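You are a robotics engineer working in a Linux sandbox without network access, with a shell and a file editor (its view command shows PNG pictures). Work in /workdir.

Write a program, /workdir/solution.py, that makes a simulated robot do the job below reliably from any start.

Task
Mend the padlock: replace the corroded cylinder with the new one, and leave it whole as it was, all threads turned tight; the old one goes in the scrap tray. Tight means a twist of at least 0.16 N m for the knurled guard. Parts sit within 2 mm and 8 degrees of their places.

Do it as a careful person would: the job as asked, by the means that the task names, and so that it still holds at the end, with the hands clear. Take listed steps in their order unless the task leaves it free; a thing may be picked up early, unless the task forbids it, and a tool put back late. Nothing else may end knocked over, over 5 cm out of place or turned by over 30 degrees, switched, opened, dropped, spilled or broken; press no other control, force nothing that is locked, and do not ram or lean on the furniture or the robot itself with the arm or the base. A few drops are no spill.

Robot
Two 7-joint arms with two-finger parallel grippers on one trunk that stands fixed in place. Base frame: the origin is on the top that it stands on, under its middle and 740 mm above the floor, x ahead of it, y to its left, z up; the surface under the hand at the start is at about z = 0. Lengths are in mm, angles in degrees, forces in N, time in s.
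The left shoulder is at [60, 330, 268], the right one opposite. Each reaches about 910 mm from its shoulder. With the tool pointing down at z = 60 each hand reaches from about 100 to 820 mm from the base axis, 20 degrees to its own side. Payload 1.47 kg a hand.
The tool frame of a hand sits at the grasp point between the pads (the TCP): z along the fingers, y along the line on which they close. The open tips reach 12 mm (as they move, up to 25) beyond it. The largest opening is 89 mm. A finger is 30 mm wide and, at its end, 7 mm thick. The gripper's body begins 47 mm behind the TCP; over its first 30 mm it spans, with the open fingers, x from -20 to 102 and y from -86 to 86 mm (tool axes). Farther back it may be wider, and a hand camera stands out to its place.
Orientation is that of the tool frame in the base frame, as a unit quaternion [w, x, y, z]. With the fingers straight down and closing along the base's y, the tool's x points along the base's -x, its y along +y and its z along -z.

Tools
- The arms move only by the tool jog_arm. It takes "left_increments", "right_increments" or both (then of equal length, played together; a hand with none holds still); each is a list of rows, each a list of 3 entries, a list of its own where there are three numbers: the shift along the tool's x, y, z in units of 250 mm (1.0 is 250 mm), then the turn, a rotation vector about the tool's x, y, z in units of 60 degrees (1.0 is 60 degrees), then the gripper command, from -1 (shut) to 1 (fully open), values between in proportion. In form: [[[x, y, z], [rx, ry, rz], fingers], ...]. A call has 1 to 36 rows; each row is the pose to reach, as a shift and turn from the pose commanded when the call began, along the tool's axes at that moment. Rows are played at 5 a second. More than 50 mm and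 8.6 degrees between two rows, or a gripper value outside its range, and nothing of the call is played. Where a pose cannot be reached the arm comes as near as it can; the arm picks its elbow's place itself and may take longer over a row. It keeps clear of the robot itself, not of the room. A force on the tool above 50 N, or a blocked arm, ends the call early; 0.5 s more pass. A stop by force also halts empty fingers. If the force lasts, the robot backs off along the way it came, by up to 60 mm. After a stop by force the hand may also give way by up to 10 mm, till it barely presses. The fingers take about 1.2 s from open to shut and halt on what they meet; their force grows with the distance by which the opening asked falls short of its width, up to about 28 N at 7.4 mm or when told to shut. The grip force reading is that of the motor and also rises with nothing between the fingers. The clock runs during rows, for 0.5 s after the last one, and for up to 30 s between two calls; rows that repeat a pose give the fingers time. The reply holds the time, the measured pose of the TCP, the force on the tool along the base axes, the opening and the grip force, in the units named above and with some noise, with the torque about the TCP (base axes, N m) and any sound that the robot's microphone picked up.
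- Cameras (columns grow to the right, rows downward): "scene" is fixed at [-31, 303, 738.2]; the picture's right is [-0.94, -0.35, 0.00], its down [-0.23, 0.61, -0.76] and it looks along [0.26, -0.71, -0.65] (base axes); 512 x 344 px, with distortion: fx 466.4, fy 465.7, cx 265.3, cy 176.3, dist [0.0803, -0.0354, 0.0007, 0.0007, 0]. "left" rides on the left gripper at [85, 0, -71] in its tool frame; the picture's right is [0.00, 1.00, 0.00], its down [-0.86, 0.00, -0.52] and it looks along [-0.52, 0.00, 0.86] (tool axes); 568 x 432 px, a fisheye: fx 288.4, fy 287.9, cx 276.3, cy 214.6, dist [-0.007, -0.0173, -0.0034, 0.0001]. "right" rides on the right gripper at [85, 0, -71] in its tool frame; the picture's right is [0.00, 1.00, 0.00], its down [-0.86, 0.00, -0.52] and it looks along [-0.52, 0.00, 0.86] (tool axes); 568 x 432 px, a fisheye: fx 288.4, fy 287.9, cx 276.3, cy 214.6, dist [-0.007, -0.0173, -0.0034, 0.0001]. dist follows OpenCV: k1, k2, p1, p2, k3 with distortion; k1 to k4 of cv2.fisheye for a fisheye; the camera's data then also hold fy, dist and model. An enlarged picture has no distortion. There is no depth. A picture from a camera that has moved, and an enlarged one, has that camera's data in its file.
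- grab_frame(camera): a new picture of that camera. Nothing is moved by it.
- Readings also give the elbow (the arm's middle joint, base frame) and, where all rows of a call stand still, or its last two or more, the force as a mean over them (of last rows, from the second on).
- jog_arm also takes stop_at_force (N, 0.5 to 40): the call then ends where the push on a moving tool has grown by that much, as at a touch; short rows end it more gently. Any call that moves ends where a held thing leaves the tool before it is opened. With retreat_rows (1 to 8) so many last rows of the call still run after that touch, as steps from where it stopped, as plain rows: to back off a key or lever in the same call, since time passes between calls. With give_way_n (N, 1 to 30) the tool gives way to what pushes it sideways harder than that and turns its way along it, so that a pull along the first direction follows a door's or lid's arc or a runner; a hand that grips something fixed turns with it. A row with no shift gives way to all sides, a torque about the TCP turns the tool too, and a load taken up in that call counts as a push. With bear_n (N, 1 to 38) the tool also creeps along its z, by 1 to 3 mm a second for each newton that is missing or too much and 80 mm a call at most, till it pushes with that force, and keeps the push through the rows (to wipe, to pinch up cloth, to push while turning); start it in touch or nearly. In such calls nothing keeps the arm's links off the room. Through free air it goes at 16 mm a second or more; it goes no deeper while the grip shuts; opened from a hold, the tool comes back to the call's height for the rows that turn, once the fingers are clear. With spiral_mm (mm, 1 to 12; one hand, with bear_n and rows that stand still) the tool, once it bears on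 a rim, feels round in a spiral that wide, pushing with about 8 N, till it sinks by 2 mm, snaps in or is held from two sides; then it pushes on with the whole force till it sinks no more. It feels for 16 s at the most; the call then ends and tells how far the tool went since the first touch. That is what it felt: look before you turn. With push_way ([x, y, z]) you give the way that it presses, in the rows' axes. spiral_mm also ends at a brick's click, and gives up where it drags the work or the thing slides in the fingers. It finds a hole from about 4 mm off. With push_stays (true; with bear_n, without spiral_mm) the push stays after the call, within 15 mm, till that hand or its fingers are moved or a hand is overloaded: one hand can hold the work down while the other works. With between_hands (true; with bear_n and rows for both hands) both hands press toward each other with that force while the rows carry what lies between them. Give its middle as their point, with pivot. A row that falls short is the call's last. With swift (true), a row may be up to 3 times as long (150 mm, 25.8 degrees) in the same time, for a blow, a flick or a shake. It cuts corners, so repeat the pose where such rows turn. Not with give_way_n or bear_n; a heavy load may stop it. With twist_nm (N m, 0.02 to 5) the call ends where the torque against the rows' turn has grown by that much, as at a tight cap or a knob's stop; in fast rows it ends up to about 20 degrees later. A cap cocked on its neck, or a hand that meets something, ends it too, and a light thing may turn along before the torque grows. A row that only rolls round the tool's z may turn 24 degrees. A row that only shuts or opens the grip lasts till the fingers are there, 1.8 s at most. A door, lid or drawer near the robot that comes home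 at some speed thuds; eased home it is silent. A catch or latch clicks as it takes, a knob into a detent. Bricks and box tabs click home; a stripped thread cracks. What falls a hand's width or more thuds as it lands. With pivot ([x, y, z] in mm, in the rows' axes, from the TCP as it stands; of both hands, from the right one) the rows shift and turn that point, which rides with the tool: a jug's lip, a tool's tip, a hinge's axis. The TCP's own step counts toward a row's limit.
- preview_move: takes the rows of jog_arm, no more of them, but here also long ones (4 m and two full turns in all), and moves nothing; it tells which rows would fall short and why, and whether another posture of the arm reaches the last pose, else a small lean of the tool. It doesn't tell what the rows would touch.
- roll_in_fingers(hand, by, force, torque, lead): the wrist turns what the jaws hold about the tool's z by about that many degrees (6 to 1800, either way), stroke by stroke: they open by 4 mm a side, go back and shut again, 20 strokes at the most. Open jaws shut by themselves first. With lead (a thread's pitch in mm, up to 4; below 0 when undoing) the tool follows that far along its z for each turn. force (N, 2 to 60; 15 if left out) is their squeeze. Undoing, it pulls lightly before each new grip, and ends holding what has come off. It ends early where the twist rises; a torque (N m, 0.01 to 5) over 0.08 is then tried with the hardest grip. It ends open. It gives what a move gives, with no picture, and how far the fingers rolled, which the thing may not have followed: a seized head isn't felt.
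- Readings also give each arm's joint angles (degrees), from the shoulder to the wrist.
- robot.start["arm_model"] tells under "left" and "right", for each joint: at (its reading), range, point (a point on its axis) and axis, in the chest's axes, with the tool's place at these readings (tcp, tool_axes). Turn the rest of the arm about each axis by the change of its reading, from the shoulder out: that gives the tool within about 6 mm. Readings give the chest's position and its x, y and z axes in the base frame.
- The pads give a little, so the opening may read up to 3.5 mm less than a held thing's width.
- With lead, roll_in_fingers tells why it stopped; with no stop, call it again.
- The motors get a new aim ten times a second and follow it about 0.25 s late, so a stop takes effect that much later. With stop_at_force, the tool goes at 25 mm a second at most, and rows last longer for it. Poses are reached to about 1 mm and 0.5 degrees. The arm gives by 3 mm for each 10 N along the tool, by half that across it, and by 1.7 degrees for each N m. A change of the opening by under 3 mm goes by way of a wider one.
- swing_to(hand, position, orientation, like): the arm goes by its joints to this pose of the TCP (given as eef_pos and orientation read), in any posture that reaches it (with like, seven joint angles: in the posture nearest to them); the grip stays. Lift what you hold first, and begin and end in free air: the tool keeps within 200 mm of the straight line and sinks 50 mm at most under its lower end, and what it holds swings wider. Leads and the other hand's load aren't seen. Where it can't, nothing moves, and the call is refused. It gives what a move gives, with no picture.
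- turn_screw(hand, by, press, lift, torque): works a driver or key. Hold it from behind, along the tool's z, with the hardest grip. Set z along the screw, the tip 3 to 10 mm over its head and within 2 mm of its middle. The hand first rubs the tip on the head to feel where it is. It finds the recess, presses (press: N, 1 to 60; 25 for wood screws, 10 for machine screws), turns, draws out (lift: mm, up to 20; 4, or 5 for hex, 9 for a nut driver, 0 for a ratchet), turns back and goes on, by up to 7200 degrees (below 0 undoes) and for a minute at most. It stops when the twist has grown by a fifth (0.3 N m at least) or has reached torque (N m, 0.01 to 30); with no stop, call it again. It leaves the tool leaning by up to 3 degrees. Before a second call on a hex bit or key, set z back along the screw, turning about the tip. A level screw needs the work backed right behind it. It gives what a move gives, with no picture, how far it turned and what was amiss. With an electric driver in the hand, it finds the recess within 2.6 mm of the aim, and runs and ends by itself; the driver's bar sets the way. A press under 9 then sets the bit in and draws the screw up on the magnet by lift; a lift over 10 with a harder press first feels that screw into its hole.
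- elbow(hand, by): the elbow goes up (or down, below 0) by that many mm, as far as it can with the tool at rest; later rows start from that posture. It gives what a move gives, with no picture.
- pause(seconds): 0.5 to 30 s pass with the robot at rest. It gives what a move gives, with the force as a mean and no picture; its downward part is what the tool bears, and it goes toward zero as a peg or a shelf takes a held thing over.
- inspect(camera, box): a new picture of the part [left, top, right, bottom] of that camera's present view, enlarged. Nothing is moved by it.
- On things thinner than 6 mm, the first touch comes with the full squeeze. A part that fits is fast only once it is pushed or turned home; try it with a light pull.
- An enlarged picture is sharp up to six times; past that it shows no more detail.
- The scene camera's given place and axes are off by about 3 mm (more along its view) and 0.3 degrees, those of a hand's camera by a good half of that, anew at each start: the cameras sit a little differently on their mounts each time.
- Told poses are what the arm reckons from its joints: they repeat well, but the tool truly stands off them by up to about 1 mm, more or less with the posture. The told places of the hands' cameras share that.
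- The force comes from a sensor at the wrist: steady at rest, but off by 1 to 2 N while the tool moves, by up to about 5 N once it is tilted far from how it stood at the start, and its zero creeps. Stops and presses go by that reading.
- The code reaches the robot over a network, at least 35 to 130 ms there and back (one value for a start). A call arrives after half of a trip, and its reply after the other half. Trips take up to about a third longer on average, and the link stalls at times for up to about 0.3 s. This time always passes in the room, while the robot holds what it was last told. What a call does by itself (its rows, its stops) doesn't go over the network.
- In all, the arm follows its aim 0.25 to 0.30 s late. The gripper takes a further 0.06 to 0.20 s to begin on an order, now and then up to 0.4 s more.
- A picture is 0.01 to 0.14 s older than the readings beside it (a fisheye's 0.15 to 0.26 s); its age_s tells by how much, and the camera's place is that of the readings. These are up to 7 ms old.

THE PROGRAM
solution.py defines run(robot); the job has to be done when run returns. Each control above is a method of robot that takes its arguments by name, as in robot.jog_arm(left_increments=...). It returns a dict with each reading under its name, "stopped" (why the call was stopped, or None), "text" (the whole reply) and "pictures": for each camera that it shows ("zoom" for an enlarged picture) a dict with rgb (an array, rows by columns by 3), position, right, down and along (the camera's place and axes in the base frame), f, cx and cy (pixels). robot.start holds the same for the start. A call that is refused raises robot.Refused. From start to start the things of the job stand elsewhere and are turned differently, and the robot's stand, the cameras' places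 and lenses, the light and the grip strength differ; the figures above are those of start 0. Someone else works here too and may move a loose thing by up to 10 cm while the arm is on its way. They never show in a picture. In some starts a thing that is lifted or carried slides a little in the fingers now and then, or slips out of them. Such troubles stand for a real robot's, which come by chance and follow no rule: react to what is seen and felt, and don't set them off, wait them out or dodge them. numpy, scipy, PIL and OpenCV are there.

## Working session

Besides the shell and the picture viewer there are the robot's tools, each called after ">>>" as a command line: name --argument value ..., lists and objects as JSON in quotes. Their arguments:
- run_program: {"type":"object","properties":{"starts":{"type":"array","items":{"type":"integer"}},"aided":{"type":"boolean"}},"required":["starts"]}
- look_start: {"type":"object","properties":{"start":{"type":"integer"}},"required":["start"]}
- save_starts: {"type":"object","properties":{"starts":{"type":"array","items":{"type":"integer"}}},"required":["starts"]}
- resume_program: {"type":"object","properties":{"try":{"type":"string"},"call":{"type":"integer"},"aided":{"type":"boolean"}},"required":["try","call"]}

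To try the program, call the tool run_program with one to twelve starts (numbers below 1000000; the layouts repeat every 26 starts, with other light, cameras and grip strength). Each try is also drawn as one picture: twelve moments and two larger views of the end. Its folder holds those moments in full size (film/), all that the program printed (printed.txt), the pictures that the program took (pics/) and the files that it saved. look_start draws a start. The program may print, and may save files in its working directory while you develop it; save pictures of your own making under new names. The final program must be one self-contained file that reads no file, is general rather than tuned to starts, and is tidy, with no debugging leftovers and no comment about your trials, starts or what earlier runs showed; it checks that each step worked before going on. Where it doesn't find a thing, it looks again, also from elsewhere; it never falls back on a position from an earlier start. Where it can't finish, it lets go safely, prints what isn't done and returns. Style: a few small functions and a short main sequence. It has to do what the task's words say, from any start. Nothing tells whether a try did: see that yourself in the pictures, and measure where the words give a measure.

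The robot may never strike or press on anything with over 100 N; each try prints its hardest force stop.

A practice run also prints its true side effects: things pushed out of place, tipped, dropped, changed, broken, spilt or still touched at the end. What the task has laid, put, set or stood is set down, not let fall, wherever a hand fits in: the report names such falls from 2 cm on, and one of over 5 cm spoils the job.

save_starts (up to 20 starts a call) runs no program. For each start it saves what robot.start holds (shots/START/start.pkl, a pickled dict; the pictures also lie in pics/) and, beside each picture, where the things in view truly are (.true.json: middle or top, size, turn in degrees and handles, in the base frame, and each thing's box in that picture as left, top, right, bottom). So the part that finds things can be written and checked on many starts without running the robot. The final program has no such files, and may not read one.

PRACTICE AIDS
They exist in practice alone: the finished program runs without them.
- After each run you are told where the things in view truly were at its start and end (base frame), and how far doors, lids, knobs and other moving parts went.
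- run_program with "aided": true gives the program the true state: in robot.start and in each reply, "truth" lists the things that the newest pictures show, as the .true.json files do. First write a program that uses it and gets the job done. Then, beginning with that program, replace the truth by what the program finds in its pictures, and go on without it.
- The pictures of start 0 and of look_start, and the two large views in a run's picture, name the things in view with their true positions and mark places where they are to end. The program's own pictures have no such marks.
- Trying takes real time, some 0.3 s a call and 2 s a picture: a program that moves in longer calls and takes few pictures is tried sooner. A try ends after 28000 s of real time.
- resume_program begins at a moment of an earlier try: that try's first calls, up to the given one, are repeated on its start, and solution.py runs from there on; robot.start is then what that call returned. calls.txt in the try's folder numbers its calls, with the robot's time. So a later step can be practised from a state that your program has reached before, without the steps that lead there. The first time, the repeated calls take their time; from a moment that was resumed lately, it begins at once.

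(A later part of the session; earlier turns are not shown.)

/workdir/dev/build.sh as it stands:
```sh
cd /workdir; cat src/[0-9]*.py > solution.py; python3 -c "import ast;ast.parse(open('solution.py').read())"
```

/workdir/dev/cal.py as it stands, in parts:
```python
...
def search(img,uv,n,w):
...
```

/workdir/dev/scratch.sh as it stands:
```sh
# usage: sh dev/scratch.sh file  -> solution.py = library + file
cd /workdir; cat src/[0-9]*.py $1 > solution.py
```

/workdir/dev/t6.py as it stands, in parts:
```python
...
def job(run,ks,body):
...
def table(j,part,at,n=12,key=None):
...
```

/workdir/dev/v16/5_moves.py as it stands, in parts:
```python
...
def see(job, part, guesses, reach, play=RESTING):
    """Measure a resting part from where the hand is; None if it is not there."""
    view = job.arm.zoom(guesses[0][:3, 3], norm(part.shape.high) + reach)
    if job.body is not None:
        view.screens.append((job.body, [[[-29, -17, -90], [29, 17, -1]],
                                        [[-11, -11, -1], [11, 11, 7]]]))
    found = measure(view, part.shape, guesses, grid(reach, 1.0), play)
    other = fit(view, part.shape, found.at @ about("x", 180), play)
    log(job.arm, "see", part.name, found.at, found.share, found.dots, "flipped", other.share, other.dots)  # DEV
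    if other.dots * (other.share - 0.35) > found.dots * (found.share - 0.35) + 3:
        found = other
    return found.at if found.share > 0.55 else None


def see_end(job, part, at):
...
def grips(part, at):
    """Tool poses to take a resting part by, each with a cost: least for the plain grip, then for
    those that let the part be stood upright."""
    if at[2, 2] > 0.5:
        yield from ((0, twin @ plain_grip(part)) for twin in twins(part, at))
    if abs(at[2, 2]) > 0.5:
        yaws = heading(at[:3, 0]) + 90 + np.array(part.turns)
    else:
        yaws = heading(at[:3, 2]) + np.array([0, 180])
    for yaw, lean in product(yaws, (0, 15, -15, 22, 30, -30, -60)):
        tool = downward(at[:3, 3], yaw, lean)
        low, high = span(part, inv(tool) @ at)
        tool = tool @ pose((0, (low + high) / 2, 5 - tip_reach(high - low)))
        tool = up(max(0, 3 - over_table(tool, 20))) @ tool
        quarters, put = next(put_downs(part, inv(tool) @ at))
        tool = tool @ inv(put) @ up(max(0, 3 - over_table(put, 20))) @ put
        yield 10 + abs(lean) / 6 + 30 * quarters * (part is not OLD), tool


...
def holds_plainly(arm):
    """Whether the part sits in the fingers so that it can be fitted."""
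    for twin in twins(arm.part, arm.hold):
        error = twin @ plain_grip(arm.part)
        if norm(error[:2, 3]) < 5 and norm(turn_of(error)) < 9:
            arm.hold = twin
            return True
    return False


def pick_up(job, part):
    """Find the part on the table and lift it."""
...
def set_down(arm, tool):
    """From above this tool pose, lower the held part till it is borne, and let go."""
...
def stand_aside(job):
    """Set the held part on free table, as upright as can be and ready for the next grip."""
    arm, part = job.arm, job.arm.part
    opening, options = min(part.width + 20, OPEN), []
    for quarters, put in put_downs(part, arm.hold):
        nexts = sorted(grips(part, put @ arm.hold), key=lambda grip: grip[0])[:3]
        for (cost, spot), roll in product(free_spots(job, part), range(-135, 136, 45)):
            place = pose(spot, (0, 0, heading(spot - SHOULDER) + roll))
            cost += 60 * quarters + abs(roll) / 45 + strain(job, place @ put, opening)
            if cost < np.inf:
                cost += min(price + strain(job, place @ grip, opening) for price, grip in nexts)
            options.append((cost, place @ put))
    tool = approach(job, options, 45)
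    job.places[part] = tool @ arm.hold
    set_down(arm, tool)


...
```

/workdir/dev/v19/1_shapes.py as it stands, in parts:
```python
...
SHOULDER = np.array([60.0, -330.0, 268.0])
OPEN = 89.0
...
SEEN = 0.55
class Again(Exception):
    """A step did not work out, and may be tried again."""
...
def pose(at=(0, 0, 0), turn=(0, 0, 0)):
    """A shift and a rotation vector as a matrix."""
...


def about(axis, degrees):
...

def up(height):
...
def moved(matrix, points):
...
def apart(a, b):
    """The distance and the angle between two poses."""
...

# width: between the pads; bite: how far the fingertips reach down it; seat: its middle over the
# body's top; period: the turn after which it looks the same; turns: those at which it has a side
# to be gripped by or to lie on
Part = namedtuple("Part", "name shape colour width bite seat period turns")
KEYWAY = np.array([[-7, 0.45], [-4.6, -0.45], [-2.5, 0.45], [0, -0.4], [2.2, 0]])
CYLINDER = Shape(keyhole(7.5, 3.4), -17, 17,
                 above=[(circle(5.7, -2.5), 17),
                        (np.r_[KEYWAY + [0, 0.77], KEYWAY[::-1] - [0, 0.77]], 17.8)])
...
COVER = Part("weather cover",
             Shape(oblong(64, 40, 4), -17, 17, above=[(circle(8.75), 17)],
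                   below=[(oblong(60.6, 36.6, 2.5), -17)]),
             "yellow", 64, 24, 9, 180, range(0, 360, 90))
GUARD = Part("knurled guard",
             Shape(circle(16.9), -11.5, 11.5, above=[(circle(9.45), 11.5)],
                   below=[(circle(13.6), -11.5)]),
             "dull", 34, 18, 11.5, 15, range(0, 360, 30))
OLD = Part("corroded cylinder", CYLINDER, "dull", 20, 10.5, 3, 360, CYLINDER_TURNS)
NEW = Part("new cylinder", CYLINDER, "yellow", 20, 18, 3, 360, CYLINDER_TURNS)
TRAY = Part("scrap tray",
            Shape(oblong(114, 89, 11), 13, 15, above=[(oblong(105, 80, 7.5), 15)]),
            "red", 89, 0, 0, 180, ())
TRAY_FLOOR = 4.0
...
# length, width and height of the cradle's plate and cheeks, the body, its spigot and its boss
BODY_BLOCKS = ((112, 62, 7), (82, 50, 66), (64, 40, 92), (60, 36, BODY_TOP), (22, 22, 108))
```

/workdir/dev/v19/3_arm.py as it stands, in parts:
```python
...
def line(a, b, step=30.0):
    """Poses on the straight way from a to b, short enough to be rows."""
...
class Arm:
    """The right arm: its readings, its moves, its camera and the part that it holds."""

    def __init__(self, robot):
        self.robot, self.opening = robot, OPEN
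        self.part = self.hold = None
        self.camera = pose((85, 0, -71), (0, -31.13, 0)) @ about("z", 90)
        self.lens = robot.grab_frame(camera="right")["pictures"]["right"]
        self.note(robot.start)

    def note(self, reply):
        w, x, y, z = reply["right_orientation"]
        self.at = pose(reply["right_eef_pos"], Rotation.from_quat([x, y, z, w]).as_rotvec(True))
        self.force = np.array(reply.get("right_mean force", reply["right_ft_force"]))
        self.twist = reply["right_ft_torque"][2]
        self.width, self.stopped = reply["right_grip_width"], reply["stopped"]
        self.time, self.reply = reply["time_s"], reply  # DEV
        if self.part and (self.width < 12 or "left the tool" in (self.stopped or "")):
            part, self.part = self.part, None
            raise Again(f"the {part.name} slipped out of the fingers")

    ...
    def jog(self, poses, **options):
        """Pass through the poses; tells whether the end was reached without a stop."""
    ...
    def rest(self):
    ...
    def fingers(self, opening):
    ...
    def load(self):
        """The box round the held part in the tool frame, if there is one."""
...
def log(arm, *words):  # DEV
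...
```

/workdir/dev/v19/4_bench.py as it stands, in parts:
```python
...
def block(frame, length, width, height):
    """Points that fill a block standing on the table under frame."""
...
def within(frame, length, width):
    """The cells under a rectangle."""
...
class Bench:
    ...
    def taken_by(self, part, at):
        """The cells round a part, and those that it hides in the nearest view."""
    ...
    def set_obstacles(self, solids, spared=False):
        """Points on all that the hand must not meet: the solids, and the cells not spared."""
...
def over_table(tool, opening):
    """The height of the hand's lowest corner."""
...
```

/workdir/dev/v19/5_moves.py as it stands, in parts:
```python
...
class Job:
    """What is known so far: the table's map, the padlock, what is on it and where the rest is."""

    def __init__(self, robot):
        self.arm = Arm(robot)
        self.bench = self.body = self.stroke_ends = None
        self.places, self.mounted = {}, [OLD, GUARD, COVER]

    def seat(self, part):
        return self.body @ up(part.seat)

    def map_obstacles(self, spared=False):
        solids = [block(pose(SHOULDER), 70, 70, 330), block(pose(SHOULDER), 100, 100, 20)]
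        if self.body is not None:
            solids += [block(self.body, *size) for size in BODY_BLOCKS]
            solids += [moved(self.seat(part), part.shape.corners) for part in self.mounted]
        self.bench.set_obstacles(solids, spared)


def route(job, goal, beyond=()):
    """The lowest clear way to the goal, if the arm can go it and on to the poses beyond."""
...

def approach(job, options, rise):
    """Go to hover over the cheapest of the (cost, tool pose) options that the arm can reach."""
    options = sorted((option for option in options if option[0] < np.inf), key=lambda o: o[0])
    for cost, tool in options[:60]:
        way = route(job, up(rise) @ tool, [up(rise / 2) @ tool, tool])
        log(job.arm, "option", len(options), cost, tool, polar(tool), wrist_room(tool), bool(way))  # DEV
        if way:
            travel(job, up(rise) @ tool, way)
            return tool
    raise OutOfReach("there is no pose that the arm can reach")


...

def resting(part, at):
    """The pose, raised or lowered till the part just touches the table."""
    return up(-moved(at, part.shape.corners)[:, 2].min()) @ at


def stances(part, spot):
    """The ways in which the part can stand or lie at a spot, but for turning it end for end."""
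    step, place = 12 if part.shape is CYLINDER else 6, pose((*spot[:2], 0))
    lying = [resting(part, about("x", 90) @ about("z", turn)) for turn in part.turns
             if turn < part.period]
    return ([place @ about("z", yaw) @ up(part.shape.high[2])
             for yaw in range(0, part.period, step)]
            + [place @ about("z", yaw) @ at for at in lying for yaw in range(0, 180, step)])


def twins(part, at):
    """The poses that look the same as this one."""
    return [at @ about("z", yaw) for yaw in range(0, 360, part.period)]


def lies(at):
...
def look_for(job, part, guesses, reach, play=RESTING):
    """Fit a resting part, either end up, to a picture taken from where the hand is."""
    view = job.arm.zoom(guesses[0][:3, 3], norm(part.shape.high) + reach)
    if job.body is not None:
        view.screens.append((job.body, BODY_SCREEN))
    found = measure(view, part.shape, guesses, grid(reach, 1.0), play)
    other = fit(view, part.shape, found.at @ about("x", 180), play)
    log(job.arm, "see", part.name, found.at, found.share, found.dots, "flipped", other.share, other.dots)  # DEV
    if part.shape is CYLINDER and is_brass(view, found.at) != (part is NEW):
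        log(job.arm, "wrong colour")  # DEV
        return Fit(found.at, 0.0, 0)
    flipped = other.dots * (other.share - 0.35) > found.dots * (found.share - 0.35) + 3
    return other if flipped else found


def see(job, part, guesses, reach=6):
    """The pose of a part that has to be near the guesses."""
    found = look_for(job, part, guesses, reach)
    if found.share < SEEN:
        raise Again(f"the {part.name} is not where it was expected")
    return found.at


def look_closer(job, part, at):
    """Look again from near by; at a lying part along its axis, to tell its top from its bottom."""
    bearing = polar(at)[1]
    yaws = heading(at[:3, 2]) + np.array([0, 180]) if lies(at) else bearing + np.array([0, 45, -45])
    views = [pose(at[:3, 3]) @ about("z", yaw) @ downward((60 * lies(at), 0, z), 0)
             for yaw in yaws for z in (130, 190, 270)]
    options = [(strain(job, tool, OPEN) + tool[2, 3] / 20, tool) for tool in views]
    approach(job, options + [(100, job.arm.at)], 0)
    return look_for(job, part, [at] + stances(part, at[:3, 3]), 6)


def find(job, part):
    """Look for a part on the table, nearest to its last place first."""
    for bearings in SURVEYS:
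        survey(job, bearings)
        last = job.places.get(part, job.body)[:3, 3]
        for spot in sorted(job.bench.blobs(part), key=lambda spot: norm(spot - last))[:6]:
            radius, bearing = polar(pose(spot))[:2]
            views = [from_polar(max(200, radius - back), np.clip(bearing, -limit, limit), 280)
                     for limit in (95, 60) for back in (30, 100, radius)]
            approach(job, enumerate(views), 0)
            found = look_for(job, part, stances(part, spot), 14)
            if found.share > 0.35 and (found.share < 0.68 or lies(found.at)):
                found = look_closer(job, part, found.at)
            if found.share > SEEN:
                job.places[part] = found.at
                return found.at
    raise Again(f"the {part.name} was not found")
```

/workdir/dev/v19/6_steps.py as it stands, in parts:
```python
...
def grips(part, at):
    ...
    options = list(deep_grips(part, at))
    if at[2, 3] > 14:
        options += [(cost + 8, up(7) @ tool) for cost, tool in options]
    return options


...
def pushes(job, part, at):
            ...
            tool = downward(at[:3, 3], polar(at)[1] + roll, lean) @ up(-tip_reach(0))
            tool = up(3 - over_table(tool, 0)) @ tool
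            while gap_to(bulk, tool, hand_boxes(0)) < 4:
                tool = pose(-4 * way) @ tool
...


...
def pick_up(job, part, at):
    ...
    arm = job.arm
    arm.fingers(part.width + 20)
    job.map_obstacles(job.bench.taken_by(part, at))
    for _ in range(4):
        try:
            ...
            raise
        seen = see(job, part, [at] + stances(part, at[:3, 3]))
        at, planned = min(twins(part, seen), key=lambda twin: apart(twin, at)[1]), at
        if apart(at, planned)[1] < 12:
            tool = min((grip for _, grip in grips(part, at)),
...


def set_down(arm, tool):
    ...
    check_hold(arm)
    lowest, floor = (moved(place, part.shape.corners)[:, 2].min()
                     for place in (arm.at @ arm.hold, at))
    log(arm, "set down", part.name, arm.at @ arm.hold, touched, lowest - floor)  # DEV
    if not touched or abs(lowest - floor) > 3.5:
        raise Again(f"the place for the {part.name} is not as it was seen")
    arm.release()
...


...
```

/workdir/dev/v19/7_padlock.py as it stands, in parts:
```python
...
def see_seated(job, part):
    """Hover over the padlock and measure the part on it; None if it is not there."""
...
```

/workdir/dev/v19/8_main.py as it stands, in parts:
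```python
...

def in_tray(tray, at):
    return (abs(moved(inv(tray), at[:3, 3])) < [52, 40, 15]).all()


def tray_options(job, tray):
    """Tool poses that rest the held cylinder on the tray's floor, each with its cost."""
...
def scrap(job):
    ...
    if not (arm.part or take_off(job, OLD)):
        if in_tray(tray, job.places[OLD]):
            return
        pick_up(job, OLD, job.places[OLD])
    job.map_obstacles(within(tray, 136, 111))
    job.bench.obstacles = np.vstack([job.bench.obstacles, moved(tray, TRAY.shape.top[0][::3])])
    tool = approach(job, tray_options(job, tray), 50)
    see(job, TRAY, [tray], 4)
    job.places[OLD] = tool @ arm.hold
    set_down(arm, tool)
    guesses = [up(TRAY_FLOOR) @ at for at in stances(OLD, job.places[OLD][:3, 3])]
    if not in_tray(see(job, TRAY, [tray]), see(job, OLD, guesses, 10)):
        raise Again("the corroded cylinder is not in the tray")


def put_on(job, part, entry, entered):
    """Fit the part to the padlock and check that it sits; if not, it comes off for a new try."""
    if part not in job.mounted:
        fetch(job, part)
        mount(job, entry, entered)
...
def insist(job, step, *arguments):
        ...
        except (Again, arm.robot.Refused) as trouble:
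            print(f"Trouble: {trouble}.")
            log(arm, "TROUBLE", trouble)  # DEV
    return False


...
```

```bash
cd /workdir && python3 - <<'E'
import json,glob
for s in range(26):
    seen={}
    for f in glob.glob(f'shots/{s}/pics/*.true.json'):
        d=json.load(open(f))
        things=d if isinstance(d,list) else d.get('things',d)
        for t in things:
            seen[t['name']]=t
    n=seen.get('new cylinder'); c=seen.get('weather cover')
    print(s, n and (n.get('middle'),n.get('turn')), c and c.get('middle'))
E
grep -l "" runs/02[03]_*/log.txt | while read f; do echo $f $(grep -m1 "grasp new" $f | cut -c1-90); done
```

```text
0 (None, None) None
1 (None, None) None
2 (None, None) None
3 (None, None) None
4 (None, None) None
5 (None, None) None
6 (None, None) None
7 (None, None) None
8 (None, None) None
9 (None, None) None
10 (None, None) None
11 (None, None) None
12 (None, None) None
13 (None, None) None
14 (None, None) None
15 (None, None) None
16 (None, None) None
17 (None, None) None
18 (None, None) None
19 (None, None) None
20 (None, None) None
21 (None, None) None
22 (None, None) None
23 (None, None) None
24 (None, None) None
25 (None, None) None
runs/020_start1/log.txt 353 grasp new cylinder [ 282. -289.7 36.9][-0. 0.6 54.1]v 19.5 19.83 [ 0.9 0.2 -0.1]
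runs/020_start10/log.txt 333 grasp new cylinder [ 90.7 -193.1 35.5][-11.5 20.2 59.8]v 14.8 14.93 [0.4 0.1 0.2]
runs/020_start11/log.txt 348 grasp new cylinder [ 103.5 -228. 31.3][-28.9 -38.5 -69.5]v 19.8 19.97 [ 0. -0.1 0
runs/020_start13/log.txt 352 grasp new cylinder [ 215.2 -390.2 37.2][ 7.8 13.4 -60.2]v 20.1 19.99 [-0.2 -0.4 0
runs/020_start14/log.txt 377 grasp new cylinder [ 132.6 -177. 36.8][-6.8 13.7 52.3]v 14.8 14.94 [0.1 0.1 0.3] 28
runs/020_start15/log.txt 337 grasp new cylinder [ 148.8 -201.7 36.3][-4.4 14.6 33.8]v 19.7 19.8 [0.3 0.3 0.1] 27.
runs/020_start16/log.txt 340 grasp new cylinder [ 288.7 -357.2 40.6][ 0.1 -0.1 -14.3]v 20.0 19.96 [0.5 0.1 0. ]
runs/020_start17/log.txt 339 grasp new cylinder [ 228.2 -277.3 36.3][-12.9 19.4 66.5]v 20.0 19.82 [-0.1 -0.4 0
runs/020_start2/log.txt 342 grasp new cylinder [ 60.9 -201.4 35.5][-11.5 19.9 59.7]v 20.1 19.99 [-0.2 -0.4 0
runs/020_start24/log.txt 362 grasp new cylinder [ 161.4 -228.8 35.4][-11.6 20. 61. ]v 20.0 20.04 [ 0.2 0.2 -0
runs/020_start4/log.txt 333 grasp new cylinder [149.6 -71.7 40.8][-0. 0.1 73.9]v 19.9 19.96 [ 0.1 -0.4 -0.1] 28
runs/020_start7/log.txt 333 grasp new cylinder [ 165.6 -254.7 35.7][-9.9 20.4 51.7]v 14.8 14.94 [-0.8 -0.4 1.1]
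runs/023_start12/log.txt 326 grasp new cylinder [ 295.4 -244.3 41.4][ 0.1 0. -59.6]v 20.0 19.96 [0.4 0.5 0.7]
runs/023_start18/log.txt 393 grasp new cylinder [ 238.7 -246.3 37.4][-2.3 8.1 29.8]v 14.7 14.95 [ 0.1 0.3 -0.3]
runs/023_start20/log.txt 338 grasp new cylinder [ 147.5 -207.1 36.6][-10. 12.6 74.9]v 20.2 20.01 [ 0.2 -0.1 -0
runs/023_start21/log.txt 340 grasp new cylinder [ 253.7 -407.3 41.3][ -0. 0. -22.1]v 20.0 19.96 [-0.3 -0.1 0
runs/023_start22/log.txt 361 grasp new cylinder [ 313.2 -322.8 40.9][ 0.5 0.2 151.6]v 20.0 19.96 [-0.3 -0.4 -0
runs/023_start23/log.txt 350 grasp new cylinder [ 277.4 -224. 37.1][-0.2 0.5 -1.5]v 19.6 19.8 [ 0.6 -0.2 0.3]
runs/023_start25/log.txt 346 grasp new cylinder [ 199.1 -257.2 36.1][-6.7 13.5 51. ]v 14.9 14.97 [-0.1 -0.3 0.6]
runs/023_start26/log.txt 350 grasp new cylinder [ 110.9 -161.9 37.3][-4.7 7.2 66. ]v 15.0 14.97 [ 0.1 0.4 -0.1]
runs/023_start29/log.txt 350 grasp new cylinder [ 268.4 -243.1 41.4][ -0.1 -0.3 109.6]v 20.0 19.96 [-0. 0.2 0
runs/023_start32/log.txt 345 grasp new cylinder [ 190. -209.3 36.7][-3.3 7.5 46.6]v 19.5 19.86 [ 0.6 -0.2 0. ]
runs/023_start41/log.txt 344 grasp new cylinder [ 148.5 -201.6 36.9][-4.4 14.5 33.4]v 19.5 19.8 [ 0.5 -1.1 -0.5]
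runs/023_start5/log.txt 358 grasp new cylinder [ 181.3 -126.2 41. ][ -0.5 -0.3 157.2]v 20.0 19.96 [ 0.1 -0. -0
```

```bash
cd /workdir && for f in runs/01[4-9]_*/log.txt runs/02*/log.txt; do grep -H -B2 "TROUBLE.*slipped" $f | cut -c1-190; done; grep -H "slipped\|left the tool" runs/01[0-9]_*/printed.txt | cut -c1-200 | head -20; echo ---; grep -H " hold " runs/02[03]*/log.txt | python3 -c "
import sys,re
for l in sys.stdin:
    m=re.search(r'change \[([^\]]*)\]\[([^\]]*)\]',l)
    a=[abs(float(x)) for x in m.group(1).split()]; b=[abs(float(x)) for x in m.group(2).split()]
    if max(a)>2.5 or max(b)>4: print(l[:170].strip())
"
```

```text
runs/018_start9/log.txt-546 grasp knurled guard [ 275.4 -107.3   28.6][0.1 0.1 7.7]v 33.6 33.67 [-0.1 -0.1 -0.1] 27.5
runs/018_start9/log.txt-548 hold knurled guard [ 0.9  0.1 16.4][-0.1  1.2 -0.2]v change [ 0.8 -0.1  1.3][-0.  -1.   0.1] 0.92 33.6
runs/018_start9/log.txt:551 TROUBLE the knurled guard slipped out of the fingers
runs/020_start13/log.txt-482 grasp knurled guard [ 250.7 -107.9   29.2][-0.2 -0.2  7.8]v 33.6 33.67 [-0.3 -0.8  0.5] 27.9
runs/020_start13/log.txt-484 hold knurled guard [ 0.7  0.1 17.3][ 0.1  0.7 -0. ]v change [ 0.2 -0.1  1. ][-0.1 -0.7  0. ] 0.95 33.6
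runs/020_start13/log.txt:486 TROUBLE the knurled guard slipped out of the fingers
runs/020_start15/log.txt-397 grasp new cylinder [ 228.8 -156.8   41.2][  0.4  -0.1 112.8]v 20.0 19.96 [0.3 0.4 0.2] 28.4
runs/020_start15/log.txt-399 hold new cylinder [-0.5  0.1 24.4][ 0.2 -0.1 89.9]v change [ 0.2 -0.4 -0.5][0.4 0.3 0. ] 0.75 20.0
runs/020_start15/log.txt:404 TROUBLE the new cylinder slipped out of the fingers
runs/014_start3/printed.txt:280 stop: stopped in row 9 (right hand): the held thing left the tool; the commanded pose is now the measured one
runs/014_start3/printed.txt:280 Not done: the new cylinder slipped out
runs/014_start6/printed.txt:277 stop: stopped in row 7 (right hand): the held thing left the tool; the commanded pose is now the measured one
runs/014_start6/printed.txt:277 Not done: the new cylinder slipped out
runs/014_start8/printed.txt:339 stop: stopped in row 1 (right hand): the held thing left the tool; the commanded pose is now the measured one
runs/014_start8/printed.txt:339 Not done: the knurled guard slipped out
runs/018_start9/printed.txt:Trouble: the knurled guard slipped out of the fingers.
---
runs/020_start11/log.txt:292 hold corroded cylinder [-2.1  0.  35.4][ 1.2  0.4 89. ]v change [ 0.  -2.2 -3.3][0.6 0.3 1. ] 0.77 19.8
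runs/020_start11/log.txt:350 hold new cylinder [-3.1 -0.  22.7][ 32.  -30.8 -84.7]v change [ 0.   0.1 -4. ][-4.9 -1.  -1. ] 0.93 19.8
runs/020_start13/log.txt:619 hold knurled guard [-6.6  0.2 25.7][-49.4 120.4 -24. ] change [-1.3 -1.  -1.5][-5.6  6.3  0.4] 0.77 33.6
runs/020_start13/log.txt:630 hold knurled guard [-7.   0.1 24.1][-47.  111.7 -26.4] change [1.2 1.  0.7][ 5.7 -7.  -0.5] 0.96 33.6
runs/020_start2/log.txt:344 hold new cylinder [-2.4  0.  21.6][19.9 19.9 89.2]v change [ 0.1 -2.6 -0.8][ 3.4 -0.1 -0.7] 0.82 20.1
runs/020_start2/log.txt:707 hold weather cover [ 0.1  0.2 16.4][-0.1  0.1 90. ]v change [ 0.  -0.1 -3. ][ 0.2 -0.1  0.1] 0.81 63.9
runs/023_start12/log.txt:275 hold corroded cylinder [-1.7  0.1 33.3][ 0.6  0.1 89.5]v change [ 0.1 -2.  -2.7][0.2 0.2 0.4] 0.84 20.0
runs/023_start21/log.txt:289 hold corroded cylinder [-2.2 -0.1 34.5][ 0.7 -0.  89.1]v change [-0.1 -2.1 -2.9][0.3 0.1 0.8] 0.91 20.0
runs/023_start22/log.txt:72 hold weather cover [-0.5  0.2 16.7][ 0.2  0.2 90.1]v change [ 0.  -0.1 -2.8][-0.4 -0.1 -0.2] 0.87 64.0
runs/023_start22/log.txt:301 hold corroded cylinder [-2.4 -0.  34.3][ 0.6 -0.3 89.4]v change [-0.  -2.3 -3.1][0.4 0.5 0.5] 0.87 20.0
runs/023_start29/log.txt:74 hold weather cover [-0.9  0.1 17.2][ 0.4  0.4 90.2]v change [ 0.2  0.2 -2.9][ 0.4 -0.1 -0.2] 0.88 64.0
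runs/023_start29/log.txt:297 hold corroded cylinder [-2.2  0.  34. ][ 0.2 -0.6 89.4]v change [ 0.  -1.8 -2.6][0.1 0.3 0.7] 0.83 20.0
runs/023_start29/log.txt:671 hold weather cover [ 0.1 -0.1 18.2][  0.4  -0.4 -90. ]v change [ 0.1 -0.1 -5.3][ 0.5 -0.3  0.3] 0.92 64.0
runs/023_start32/log.txt:79 hold weather cover [-0.2  0.1 13. ][-3.  -3.4 90. ]v change [-0.1  0.3  0.5][-4.4  0.  -0.2] 0.72 64.0
runs/023_start32/log.txt:291 hold corroded cylinder [-3.3  0.  34.9][-0.1  0.4 89.6]v change [ 0.  -2.6 -3.4][ 0.4 -0.1  0.4] 0.85 20.0
runs/023_start41/log.txt:74 hold weather cover [-0.1  0.1 18.2][-1.  -0.7 89.8]v change [ 0.  -0.4 -5.5][ 1.   0.2 -0.7] 0.85 64.0
runs/023_start41/log.txt:239 hold knurled guard [-0.5  0.  20.5][ 0.5  0.7 90.5]v change [ 0.  -0.5 -2.6][ 0.7 -0.1 -0.5] 0.92 33.9
runs/023_start41/log.txt:292 hold corroded cylinder [-2.3  0.  34.1][ 0.4 -0.2 89.5]v change [ 0.  -2.1 -2.9][0.1 0.3 0.3] 0.83 20.0
runs/023_start41/log.txt:482 hold knurled guard [-0.   0.1 24. ][ 0.8  1.2 89.3]v change [-0.  -0.7 -7.1][0.4 0.2 1. ] 0.81 33.6
```

```bash
cd /workdir && python3 - <<'E'
import re
def sub(path, old, new, count=1):
    s=open(path).read()
    assert s.count(old)>=1, (path, old)
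    if count==1: assert s.count(old)==1, (path, old, s.count(old))
    open(path,'w').write(s.replace(old,new))

# ---- shapes
p='src/1_shapes.py'
sub(p,'''# width: between the pads; bite: how far the fingertips reach down it; seat: its middle over the
# body's top; period: the turn after which it looks the same; turns: those at which it has a side
# to be gripped by or to lie on
Part = namedtuple("Part", "name shape colour width bite seat period turns")''',
'''# width: between the pads; bite: how far the fingertips reach down it; seat: its middle over the
# body's top; looks, fits: the turns after which it looks the same, and is as it was; turns: those
# at which it has a side to be gripped by or to lie on
Part = namedtuple("Part", "name shape colour width bite seat looks fits turns")''')
sub(p,'"yellow", 64, 24, 9, 180, range','"yellow", 64, 24, 9, 180, 360, range')
sub(p,'"dull", 34, 18, 11.5, 15, range','"dull", 34, 18, 11.5, 15, 15, range')
sub(p,'"dull", 20, 10.5, 3, 360, CYL','"dull", 20, 10.5, 3, 360, 360, CYL')
sub(p,'"yellow", 20, 18, 3, 360, CYL','"yellow", 20, 18, 3, 360, 360, CYL')
sub(p,'"red", 89, 0, 0, 180, ())','"red", 89, 0, 0, 180, 180, ())')
sub(p,'''(22, 22, 108))
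''','''(22, 22, 108))
# place and size of the robot's own parts: the arm's column and flange, the mast's foot, bracket
# and pole
ROBOT_BLOCKS = ((SHOULDER, (70, 70, 330)), (SHOULDER, (100, 100, 20)), ((0, 0, 0), (90, 100, 100)),
                ((0, 0, 0), (146, 60, 122)), ((-25, 0, 0), (36, 36, 450)))
''')

# ---- arm
p='src/3_arm.py'
sub(p,'''    """The right arm: its readings, its moves, its camera and the part that it holds."""

    def __init__(self, robot):
        self.robot, self.opening = robot, OPEN
''','''    """The right arm: its readings, its moves, its camera and the part that it holds, whose pose
    it keeps up to date in places."""

    def __init__(self, robot, places):
        self.robot, self.places, self.opening = robot, places, OPEN
''')
sub(p,'''        if self.part and (self.width < 12''','''        if self.part:
            self.places[self.part] = self.at @ self.hold
        if self.part and (self.width < 12''')

# ---- moves
p='src/5_moves.py'
sub(p,'''    """What is known so far: the table's map, the padlock, what is on it and where the rest is."""

    def __init__(self, robot):
        self.arm = Arm(robot)
        self.bench = self.body = self.stroke_ends = None
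        self.places, self.mounted = {}, [OLD, GUARD, COVER]
''','''    """What is known so far: the table's map, the padlock, what is on it, where each part was
    last, and the tool poses at which something went wrong."""

    def __init__(self, robot):
        self.bench = self.body = self.stroke_ends = None
        self.places, self.mounted, self.mishaps = {}, [OLD, GUARD, COVER], []
        self.arm = Arm(robot, self.places)
''')
sub(p,'''    def map_obstacles(self, spared=False):
        solids = [block(pose(SHOULDER), 70, 70, 330), block(pose(SHOULDER), 100, 100, 20)]
        if self.body is not None:
            solids += [block(self.body, *size) for size in BODY_BLOCKS]
            solids += [moved(self.seat(part), part.shape.corners) for part in self.mounted]
        self.bench.set_obstacles(solids, spared)
''','''    def in_tray(self, spot):
        tray = self.places.get(TRAY)
        return tray is not None and (abs(moved(inv(tray), spot)) < [52, 40, 25]).all()

    def map_obstacles(self, spared=False, others=()):
        solids = [block(pose(at), *size) for at, size in ROBOT_BLOCKS] + list(others)
        if self.body is not None:
            solids += [block(self.body, *size) for size in BODY_BLOCKS]
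            solids += [moved(self.seat(part), part.shape.corners) for part in self.mounted]
        self.bench.set_obstacles(solids, spared)

    def map_tray(self, part):
        """Map the obstacles for handling the part inside the tray."""
        tray = self.places[TRAY]
        solids = [moved(tray, dots[::3]) for dots, _ in (TRAY.shape.top, *TRAY.shape.above)]
        if part is not OLD:
            solids.append(moved(self.places[OLD], OLD.shape.corners))
        self.map_obstacles(within(tray, 136, 111), solids)
''')
sub(p,'''def approach(job, options, rise):
    """Go to hover over the cheapest of the (cost, tool pose) options that the arm can reach."""
    options = sorted((option for option in options if option[0] < np.inf), key=lambda o: o[0])
    for cost, tool in options[:60]:
''','''def approach(job, options, rise):
    """Go to hover over the cheapest of the (cost, tool pose) options that the arm can reach; a
    pose costs more each time that something has gone wrong at it."""
    def price(option):
        cost, tool = option
        return cost + 8 * sum(norm((tool - bad)[:2, 3]) < 15 and apart(tool, bad)[1] < 12
                              for bad in job.mishaps)

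    options = sorted((option for option in options if option[0] < np.inf), key=price)
    for cost, tool in options[:60]:
''')
sub(p,'''def resting(part, at):
    """The pose, raised or lowered till the part just touches the table."""
    return up(-moved(at, part.shape.corners)[:, 2].min()) @ at


def stances(part, spot):
    """The ways in which the part can stand or lie at a spot, but for turning it end for end."""
    step, place = 12 if part.shape is CYLINDER else 6, pose((*spot[:2], 0))
    lying = [resting(part, about("x", 90) @ about("z", turn)) for turn in part.turns
             if turn < part.period]
    return ([place @ about("z", yaw) @ up(part.shape.high[2])
             for yaw in range(0, part.period, step)]
            + [place @ about("z", yaw) @ at for at in lying for yaw in range(0, 180, step)])


def twins(part, at):
    """The poses that look the same as this one."""
    return [at @ about("z", yaw) for yaw in range(0, 360, part.period)]
''','''def lowest(part, at):
    return moved(at, part.shape.corners)[:, 2].min()


def resting(part, at):
    """The pose, raised or lowered till the part just touches the table."""
    return up(-lowest(part, at)) @ at


def stances(job, part, spot):
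    """The ways in which the part can stand or lie at a spot, but for turning it end for end."""
    step = 12 if part.shape is CYLINDER else 6
    place = pose((*spot[:2], TRAY_FLOOR * (part is not TRAY and job.in_tray(spot))))
    lying = [resting(part, about("x", 90) @ about("z", turn)) for turn in part.turns
             if turn < part.looks]
    return ([place @ about("z", yaw) @ up(part.shape.high[2]) for yaw in range(0, part.looks, step)]
            + [place @ about("z", yaw) @ at for at in lying for yaw in range(0, 180, step)])


def twins(at, period):
    return [at @ about("z", yaw) for yaw in range(0, 360, period)]
''')
sub(p,'''    """Fit a resting part, either end up, to a picture taken from where the hand is."""''',
'''    """Fit a resting part, either end up, to a picture taken from where the hand is. Of poses that
    look the same, the one that is turned least from the part's last is taken."""''')
sub(p,'''    flipped = other.dots * (other.share - 0.35) > found.dots * (found.share - 0.35) + 3
    return other if flipped else found
''','''    if other.dots * (other.share - 0.35) > found.dots * (found.share - 0.35) + 3:
        found = other
    last = job.places.get(part, found.at)
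    return found._replace(at=min(twins(found.at, part.looks), key=lambda at: apart(at, last)[1]))
''')
sub(p,'''[at] + stances(part, at[:3, 3]), 6)''','''[at] + stances(job, part, at[:3, 3]), 6)''')
sub(p,'''look_for(job, part, stances(part, spot), 14)''','''look_for(job, part, stances(job, part, spot), 14)''')
sub(p,'''for twin in twins(part, at))
    if lies(at):''','''for twin in twins(at, part.fits))
    if lies(at):''')
sub(p,'''        tool = up(max(0, 3 - over_table(tool, 20))) @ tool
''','''        tool = up(max(0, lowest(part, at) + 3 - over_table(tool, 20))) @ tool
''')
sub(p,'''    if at[2, 3] > 14:
''','''    if at[2, 3] - lowest(part, at) > 14:
''')
sub(p,'''twins(arm.part, arm.hold):''','''twins(arm.hold, arm.part.fits):''')
sub(p,'''            tool = up(3 - over_table(tool, 0)) @ tool
''','''            tool = up(lowest(part, at) + 3 - over_table(tool, 0)) @ tool
''')
sub(p,'''    job.map_obstacles(job.bench.taken_by(part, at))
    for _ in range(4):''','''    if job.in_tray(at[:3, 3]):
        job.map_tray(part)
    else:
        job.map_obstacles(job.bench.taken_by(part, at))
    for _ in range(4):''')
sub(p,'''        seen = see(job, part, [at] + stances(part, at[:3, 3]))
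        at, planned = min(twins(part, seen), key=lambda twin: apart(twin, at)[1]), at
''','''        at, planned = see(job, part, [at] + stances(job, part, at[:3, 3])), at
''')
sub(p,'''    lowest, floor = (moved(place, part.shape.corners)[:, 2].min()
                     for place in (arm.at @ arm.hold, at))
    log(arm, "set down", part.name, arm.at @ arm.hold, touched, lowest - floor)  # DEV
    if not touched or abs(lowest - floor) > 3.5:
''','''    gap = lowest(part, arm.at @ arm.hold) - lowest(part, at)
    log(arm, "set down", part.name, arm.at @ arm.hold, touched, gap)  # DEV
    if abs(gap) > (3.5 if touched else 1.5):
''')
sub(p,'''    tool = approach(job, options, 45)
    job.places[part] = tool @ arm.hold
    set_down(arm, tool)
''','''    set_down(arm, approach(job, options, 45))
''')
sub(p,'''    """The pose of a part that has to be near the guesses."""
    found = look_for(job, part, guesses, reach)
    if found.share < SEEN:
        raise Again(f"the {part.name} is not where it was expected")
    return found.at
''','''    """The pose of a part that has to be near the guesses."""
    found = look_for(job, part, guesses, reach)
    if found.share < SEEN:
        raise Again(f"the {part.name} is not where it was expected")
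    job.places[part] = found.at
    return found.at
''')

# ---- main
p='src/8_main.py'
sub(p,'''def in_tray(tray, at):
    return (abs(moved(inv(tray), at[:3, 3])) < [52, 40, 15]).all()


''','')
sub(p,'''        if in_tray(tray, job.places[OLD]):
            return
        pick_up(job, OLD, job.places[OLD])
    job.map_obstacles(within(tray, 136, 111))
    job.bench.obstacles = np.vstack([job.bench.obstacles, moved(tray, TRAY.shape.top[0][::3])])
    tool = approach(job, tray_options(job, tray), 50)
    see(job, TRAY, [tray], 4)
    job.places[OLD] = tool @ arm.hold
    set_down(arm, tool)
    guesses = [up(TRAY_FLOOR) @ at for at in stances(OLD, job.places[OLD][:3, 3])]
    if not in_tray(see(job, TRAY, [tray]), see(job, OLD, guesses, 10)):
        raise Again("the corroded cylinder is not in the tray")


def put_on(job, part, entry, entered):
    """Fit the part to the padlock and check that it sits; if not, it comes off for a new try."""
    if part not in job.mounted:
''','''        if job.in_tray(job.places[OLD][:3, 3]):
            return
        pick_up(job, OLD, job.places[OLD])
    job.map_tray(OLD)
    tool = approach(job, tray_options(job, tray), 50)
    see(job, TRAY, [tray], 4)
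    set_down(arm, tool)
    see(job, TRAY, [tray])
    if not job.in_tray(see(job, OLD, stances(job, OLD, job.places[OLD][:3, 3]), 10)[:3, 3]):
        raise Again("the corroded cylinder is not in the tray")


def fell_on_padlock(job, part):
    """Whether the part was lost over the padlock and is now seen on it."""
    near = part in job.places and norm((job.places[part] - job.body)[:2, 3]) < 25
    return near and not job.arm.part and see_seated(job, part) is not None


def put_on(job, part, entry, entered):
    """Fit the part to the padlock and check that it sits; if not, it comes off for a new try."""
    if part not in job.mounted and fell_on_padlock(job, part):
        job.mounted.append(part)
    if part not in job.mounted:
''')
sub(p,'''            print(f"Trouble: {trouble}.")
''','''            print(f"Trouble: {trouble}.")
            job.mishaps.append(arm.at)
''')
E
grep -n "period\|twins(\|stances(" src/*.py | cut -c1-140; sh dev/build.sh; cat dev/t7.py | head -30; cat dev/lay.py | head -30
```

```text
src/5_moves.py:117:def stances(job, part, spot):
src/5_moves.py:127:def twins(at, period):
src/5_moves.py:128:    return [at @ about("z", yaw) for yaw in range(0, 360, period)]
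src/5_moves.py:157:    return found._replace(at=min(twins(found.at, part.looks), key=lambda at: apart(at, last)[1]))
src/5_moves.py:176:    return look_for(job, part, [at] + stances(job, part, at[:3, 3]), 6)
src/5_moves.py:189:            found = look_for(job, part, stances(job, part, spot), 14)
src/6_steps.py:29:        yield from ((0, twin @ plain_grip(part)) for twin in twins(part, at))
src/6_steps.py:83:    for twin in twins(arm.part, arm.hold):
src/6_steps.py:136:        seen = see(job, part, [at] + stances(part, at[:3, 3]))
src/6_steps.py:137:        at, planned = min(twins(part, seen), key=lambda twin: apart(twin, at)[1]), at
src/8_main.py:69:    guesses = [up(TRAY_FLOOR) @ at for at in stances(OLD, job.places[OLD][:3, 3])]
from t6 import *
ims=[]
for run,y in (('018_start19',-260),('018_start9',-360),('018_start8',-310),('018_start11',-260)):
    j=job(run,(2,3,4),S.pose((197.7,y,100),(0,0,-90)))
    im=benchmap(j.bench,None,3)
    import lay
    for c in ('scene','left','right'):
      for t in json.load(open(f'/workdir/shots/{run.split("start")[1]}/pics/000_{c}.true.json'))['things']:
        if t['name']=='leaflet':
            f=S.pose((*t['centre'][:2],0),(0,0,t['yaw'])); P=S.moved(f,[[210,96,0],[210,-96,0],[-210,-96,0],[-210,96,0]])
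            px=np.c_[(30-P[:,1]),(520-P[:,0])].astype(np.int32); cv2.polylines(im,[px],True,(255,0,255),1)
    ims.append(im)
Image.fromarray(np.vstack([np.hstack(ims[:2]),np.hstack(ims[2:])])).save('a.png')
import json,numpy as np
def layout(s):
    th={}
    for c in ('scene','left','right'):
        for t in json.load(open(f'/workdir/shots/{s}/pics/000_{c}.true.json'))['things']:
            th[t['name']]=t
    return th
if __name__=='__main__':
  for s in range(26):
    th=layout(s); out=[]
    for k in ('weather cover','new cylinder','scrap tray','leaflet'):
        t=th.get(k)
        if t:
            p=t.get('centre',t.get('top')); out.append(f"{k[:3]} {p[0]:.0f},{p[1]:.0f} y{t['yaw']:.0f}"+(f" r{np.hypot(p[0]-60,p[1]+330):.0f}" if k[0] in 'ns' else ''))
        else: out.append(k[:3]+' -')
    print(s,' | '.join(out))Traceback (most recent call last):
  File "<stdin>", line 155, in <module>
  File "<stdin>", line 4, in sub
AssertionError: ('src/5_moves.py', 'for twin in twins(part, at))\n    if lies(at):')
```

```bash
cd /workdir && cat > dev/patch.py <<'E'
import glob
def sub(old, new):
    hits=[p for p in sorted(glob.glob('/workdir/src/[0-9]*.py')) if old in open(p).read()]
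    assert len(hits)==1, (hits, old)
    s=open(hits[0]).read()
    assert s.count(old)==1, (hits, old, s.count(old))
    open(hits[0],'w').write(s.replace(old,new))
E
cd dev && python3 - <<'E'
from patch import sub
sub('''for twin in twins(part, at))
    if lies(at):''','''for twin in twins(at, part.fits))
    if lies(at):''')
sub('''        tool = up(max(0, 3 - over_table(tool, 20))) @ tool
''','''        tool = up(max(0, lowest(part, at) + 3 - over_table(tool, 20))) @ tool
''')
sub('''    if at[2, 3] > 14:
''','''    if at[2, 3] - lowest(part, at) > 14:
''')
sub('''twins(arm.part, arm.hold):''','''twins(arm.hold, arm.part.fits):''')
sub('''            tool = up(3 - over_table(tool, 0)) @ tool
''','''            tool = up(lowest(part, at) + 3 - over_table(tool, 0)) @ tool
''')
sub('''    job.map_obstacles(job.bench.taken_by(part, at))
    for _ in range(4):''','''    if job.in_tray(at[:3, 3]):
        job.map_tray(part)
    else:
        job.map_obstacles(job.bench.taken_by(part, at))
    for _ in range(4):''')
sub('''        seen = see(job, part, [at] + stances(part, at[:3, 3]))
        at, planned = min(twins(part, seen), key=lambda twin: apart(twin, at)[1]), at
''','''        at, planned = see(job, part, [at] + stances(job, part, at[:3, 3])), at
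''')
sub('''    lowest, floor = (moved(place, part.shape.corners)[:, 2].min()
                     for place in (arm.at @ arm.hold, at))
    log(arm, "set down", part.name, arm.at @ arm.hold, touched, lowest - floor)  # DEV
    if not touched or abs(lowest - floor) > 3.5:
''','''    gap = lowest(part, arm.at @ arm.hold) - lowest(part, at)
    log(arm, "set down", part.name, arm.at @ arm.hold, touched, gap)  # DEV
    if abs(gap) > (3.5 if touched else 1.5):
''')
sub('''    tool = approach(job, options, 45)
    job.places[part] = tool @ arm.hold
    set_down(arm, tool)
''','''    set_down(arm, approach(job, options, 45))
''')
sub('''        raise Again(f"the {part.name} is not where it was expected")
    return found.at
''','''        raise Again(f"the {part.name} is not where it was expected")
    job.places[part] = found.at
    return found.at
''')
sub('''def in_tray(tray, at):
    return (abs(moved(inv(tray), at[:3, 3])) < [52, 40, 15]).all()


''','')
sub('''        if in_tray(tray, job.places[OLD]):
            return
        pick_up(job, OLD, job.places[OLD])
    job.map_obstacles(within(tray, 136, 111))
    job.bench.obstacles = np.vstack([job.bench.obstacles, moved(tray, TRAY.shape.top[0][::3])])
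    tool = approach(job, tray_options(job, tray), 50)
    see(job, TRAY, [tray], 4)
    job.places[OLD] = tool @ arm.hold
    set_down(arm, tool)
    guesses = [up(TRAY_FLOOR) @ at for at in stances(OLD, job.places[OLD][:3, 3])]
    if not in_tray(see(job, TRAY, [tray]), see(job, OLD, guesses, 10)):
        raise Again("the corroded cylinder is not in the tray")


def put_on(job, part, entry, entered):
    """Fit the part to the padlock and check that it sits; if not, it comes off for a new try."""
    if part not in job.mounted:
''','''        if job.in_tray(job.places[OLD][:3, 3]):
            return
        pick_up(job, OLD, job.places[OLD])
    job.map_tray(OLD)
    tool = approach(job, tray_options(job, tray), 50)
    see(job, TRAY, [tray], 4)
    set_down(arm, tool)
    see(job, TRAY, [tray])
    if not job.in_tray(see(job, OLD, stances(job, OLD, job.places[OLD][:3, 3]), 10)[:3, 3]):
        raise Again("the corroded cylinder is not in the tray")


def fell_on_padlock(job, part):
    """Whether the part was lost over the padlock and is now seen on it."""
    near = part in job.places and norm((job.places[part] - job.body)[:2, 3]) < 25
    return near and not job.arm.part and see_seated(job, part) is not None


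def put_on(job, part, entry, entered):
    """Fit the part to the padlock and check that it sits; if not, it comes off for a new try."""
    if part not in job.mounted and fell_on_padlock(job, part):
        job.mounted.append(part)
    if part not in job.mounted:
''')
sub('''            print(f"Trouble: {trouble}.")
''','''            print(f"Trouble: {trouble}.")
            job.mishaps.append(arm.at)
''')
E
cd .. && grep -n "period\|twins(\|stances(\|lowest" src/*.py | cut -c1-150; sh dev/build.sh; awk 'length>100 && !/# DEV/ {print FILENAME": "FNR}' src/*.py
```

```text
src/4_bench.py:122:    """The height of the hand's lowest corner."""
src/5_moves.py:43:    """The lowest clear way to the goal, if the arm can go it and on to the poses beyond."""
src/5_moves.py:108:def lowest(part, at):
src/5_moves.py:114:    return up(-lowest(part, at)) @ at
src/5_moves.py:117:def stances(job, part, spot):
src/5_moves.py:127:def twins(at, period):
src/5_moves.py:128:    return [at @ about("z", yaw) for yaw in range(0, 360, period)]
src/5_moves.py:157:    return found._replace(at=min(twins(found.at, part.looks), key=lambda at: apart(at, last)[1]))
src/5_moves.py:177:    return look_for(job, part, [at] + stances(job, part, at[:3, 3]), 6)
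src/5_moves.py:190:            found = look_for(job, part, stances(job, part, spot), 14)
src/6_steps.py:29:        yield from ((0, twin @ plain_grip(part)) for twin in twins(at, part.fits))
src/6_steps.py:38:        tool = up(max(0, lowest(part, at) + 3 - over_table(tool, 20))) @ tool
src/6_steps.py:47:    if at[2, 3] - lowest(part, at) > 14:
src/6_steps.py:83:    for twin in twins(arm.hold, arm.part.fits):
src/6_steps.py:106:            tool = up(lowest(part, at) + 3 - over_table(tool, 0)) @ tool
src/6_steps.py:139:        at, planned = see(job, part, [at] + stances(job, part, at[:3, 3])), at
src/6_steps.py:160:    gap = lowest(part, arm.at @ arm.hold) - lowest(part, at)
src/8_main.py:64:    if not job.in_tray(see(job, OLD, stances(job, OLD, job.places[OLD][:3, 3]), 10)[:3, 3]):
src/8_main.py: 141
```

```bash
cd /workdir && python3 - <<'E'
import sys; sys.path.insert(0,'dev')
from patch import sub
sub('''    print("Not done: " + "; ".join(step[0] for step in steps) if steps else "The padlock is mended.")''',
'''    left = "; ".join(step[0] for step in steps)
    print(f"Not done: {left}." if left else "The padlock is mended.")''')
E
cat > dev/s4.py <<'E'


# ---- test only: let go of each part once on its way to the padlock
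_travel, _dropped = travel, set()


def travel(job, goal, way=None):
    arm = job.arm
    if arm.part and arm.part not in _dropped and norm((goal - job.body)[:2, 3]) < 15:
        part = arm.part
        _dropped.add(part)
        rng = np.random.default_rng(int(abs(arm.robot.start["right_eef_pos"][0]) * 10) + len(_dropped) + int(arm.time))
        way = way or route(job, goal)
        k = max(1, int(len(way) * rng.uniform(0.15, 1.0)))
        if k > 14:
            arm.jog(way[:k - 10])
            way, k = line(arm.at, way[k - 10], 40) + way[k - 9:], 10
        way = line(arm.at, way[0], 40) + way[1:] + [way[-1]] * 3
        rows = arm.rows(way[:k + 2])
        for row in rows[max(0, k - 1):]:
            row[2] = float(min(1, 2 * (arm.width + 12) / OPEN - 1))
        arm.part = None
        arm.note(arm.robot.jog_arm(right_increments=rows))
        job.places[part] = arm.at @ arm.hold
        arm.rest()
        arm.fingers(0)
        log(arm, "DROP", part.name, arm.at, k, len(way))
        raise Again(f"TEST drop of the {part.name}")
    return _travel(job, goal, way)
E
sh dev/scratch.sh dev/s4.py; python3 -c "import solution"
```

```text
(no output)
```

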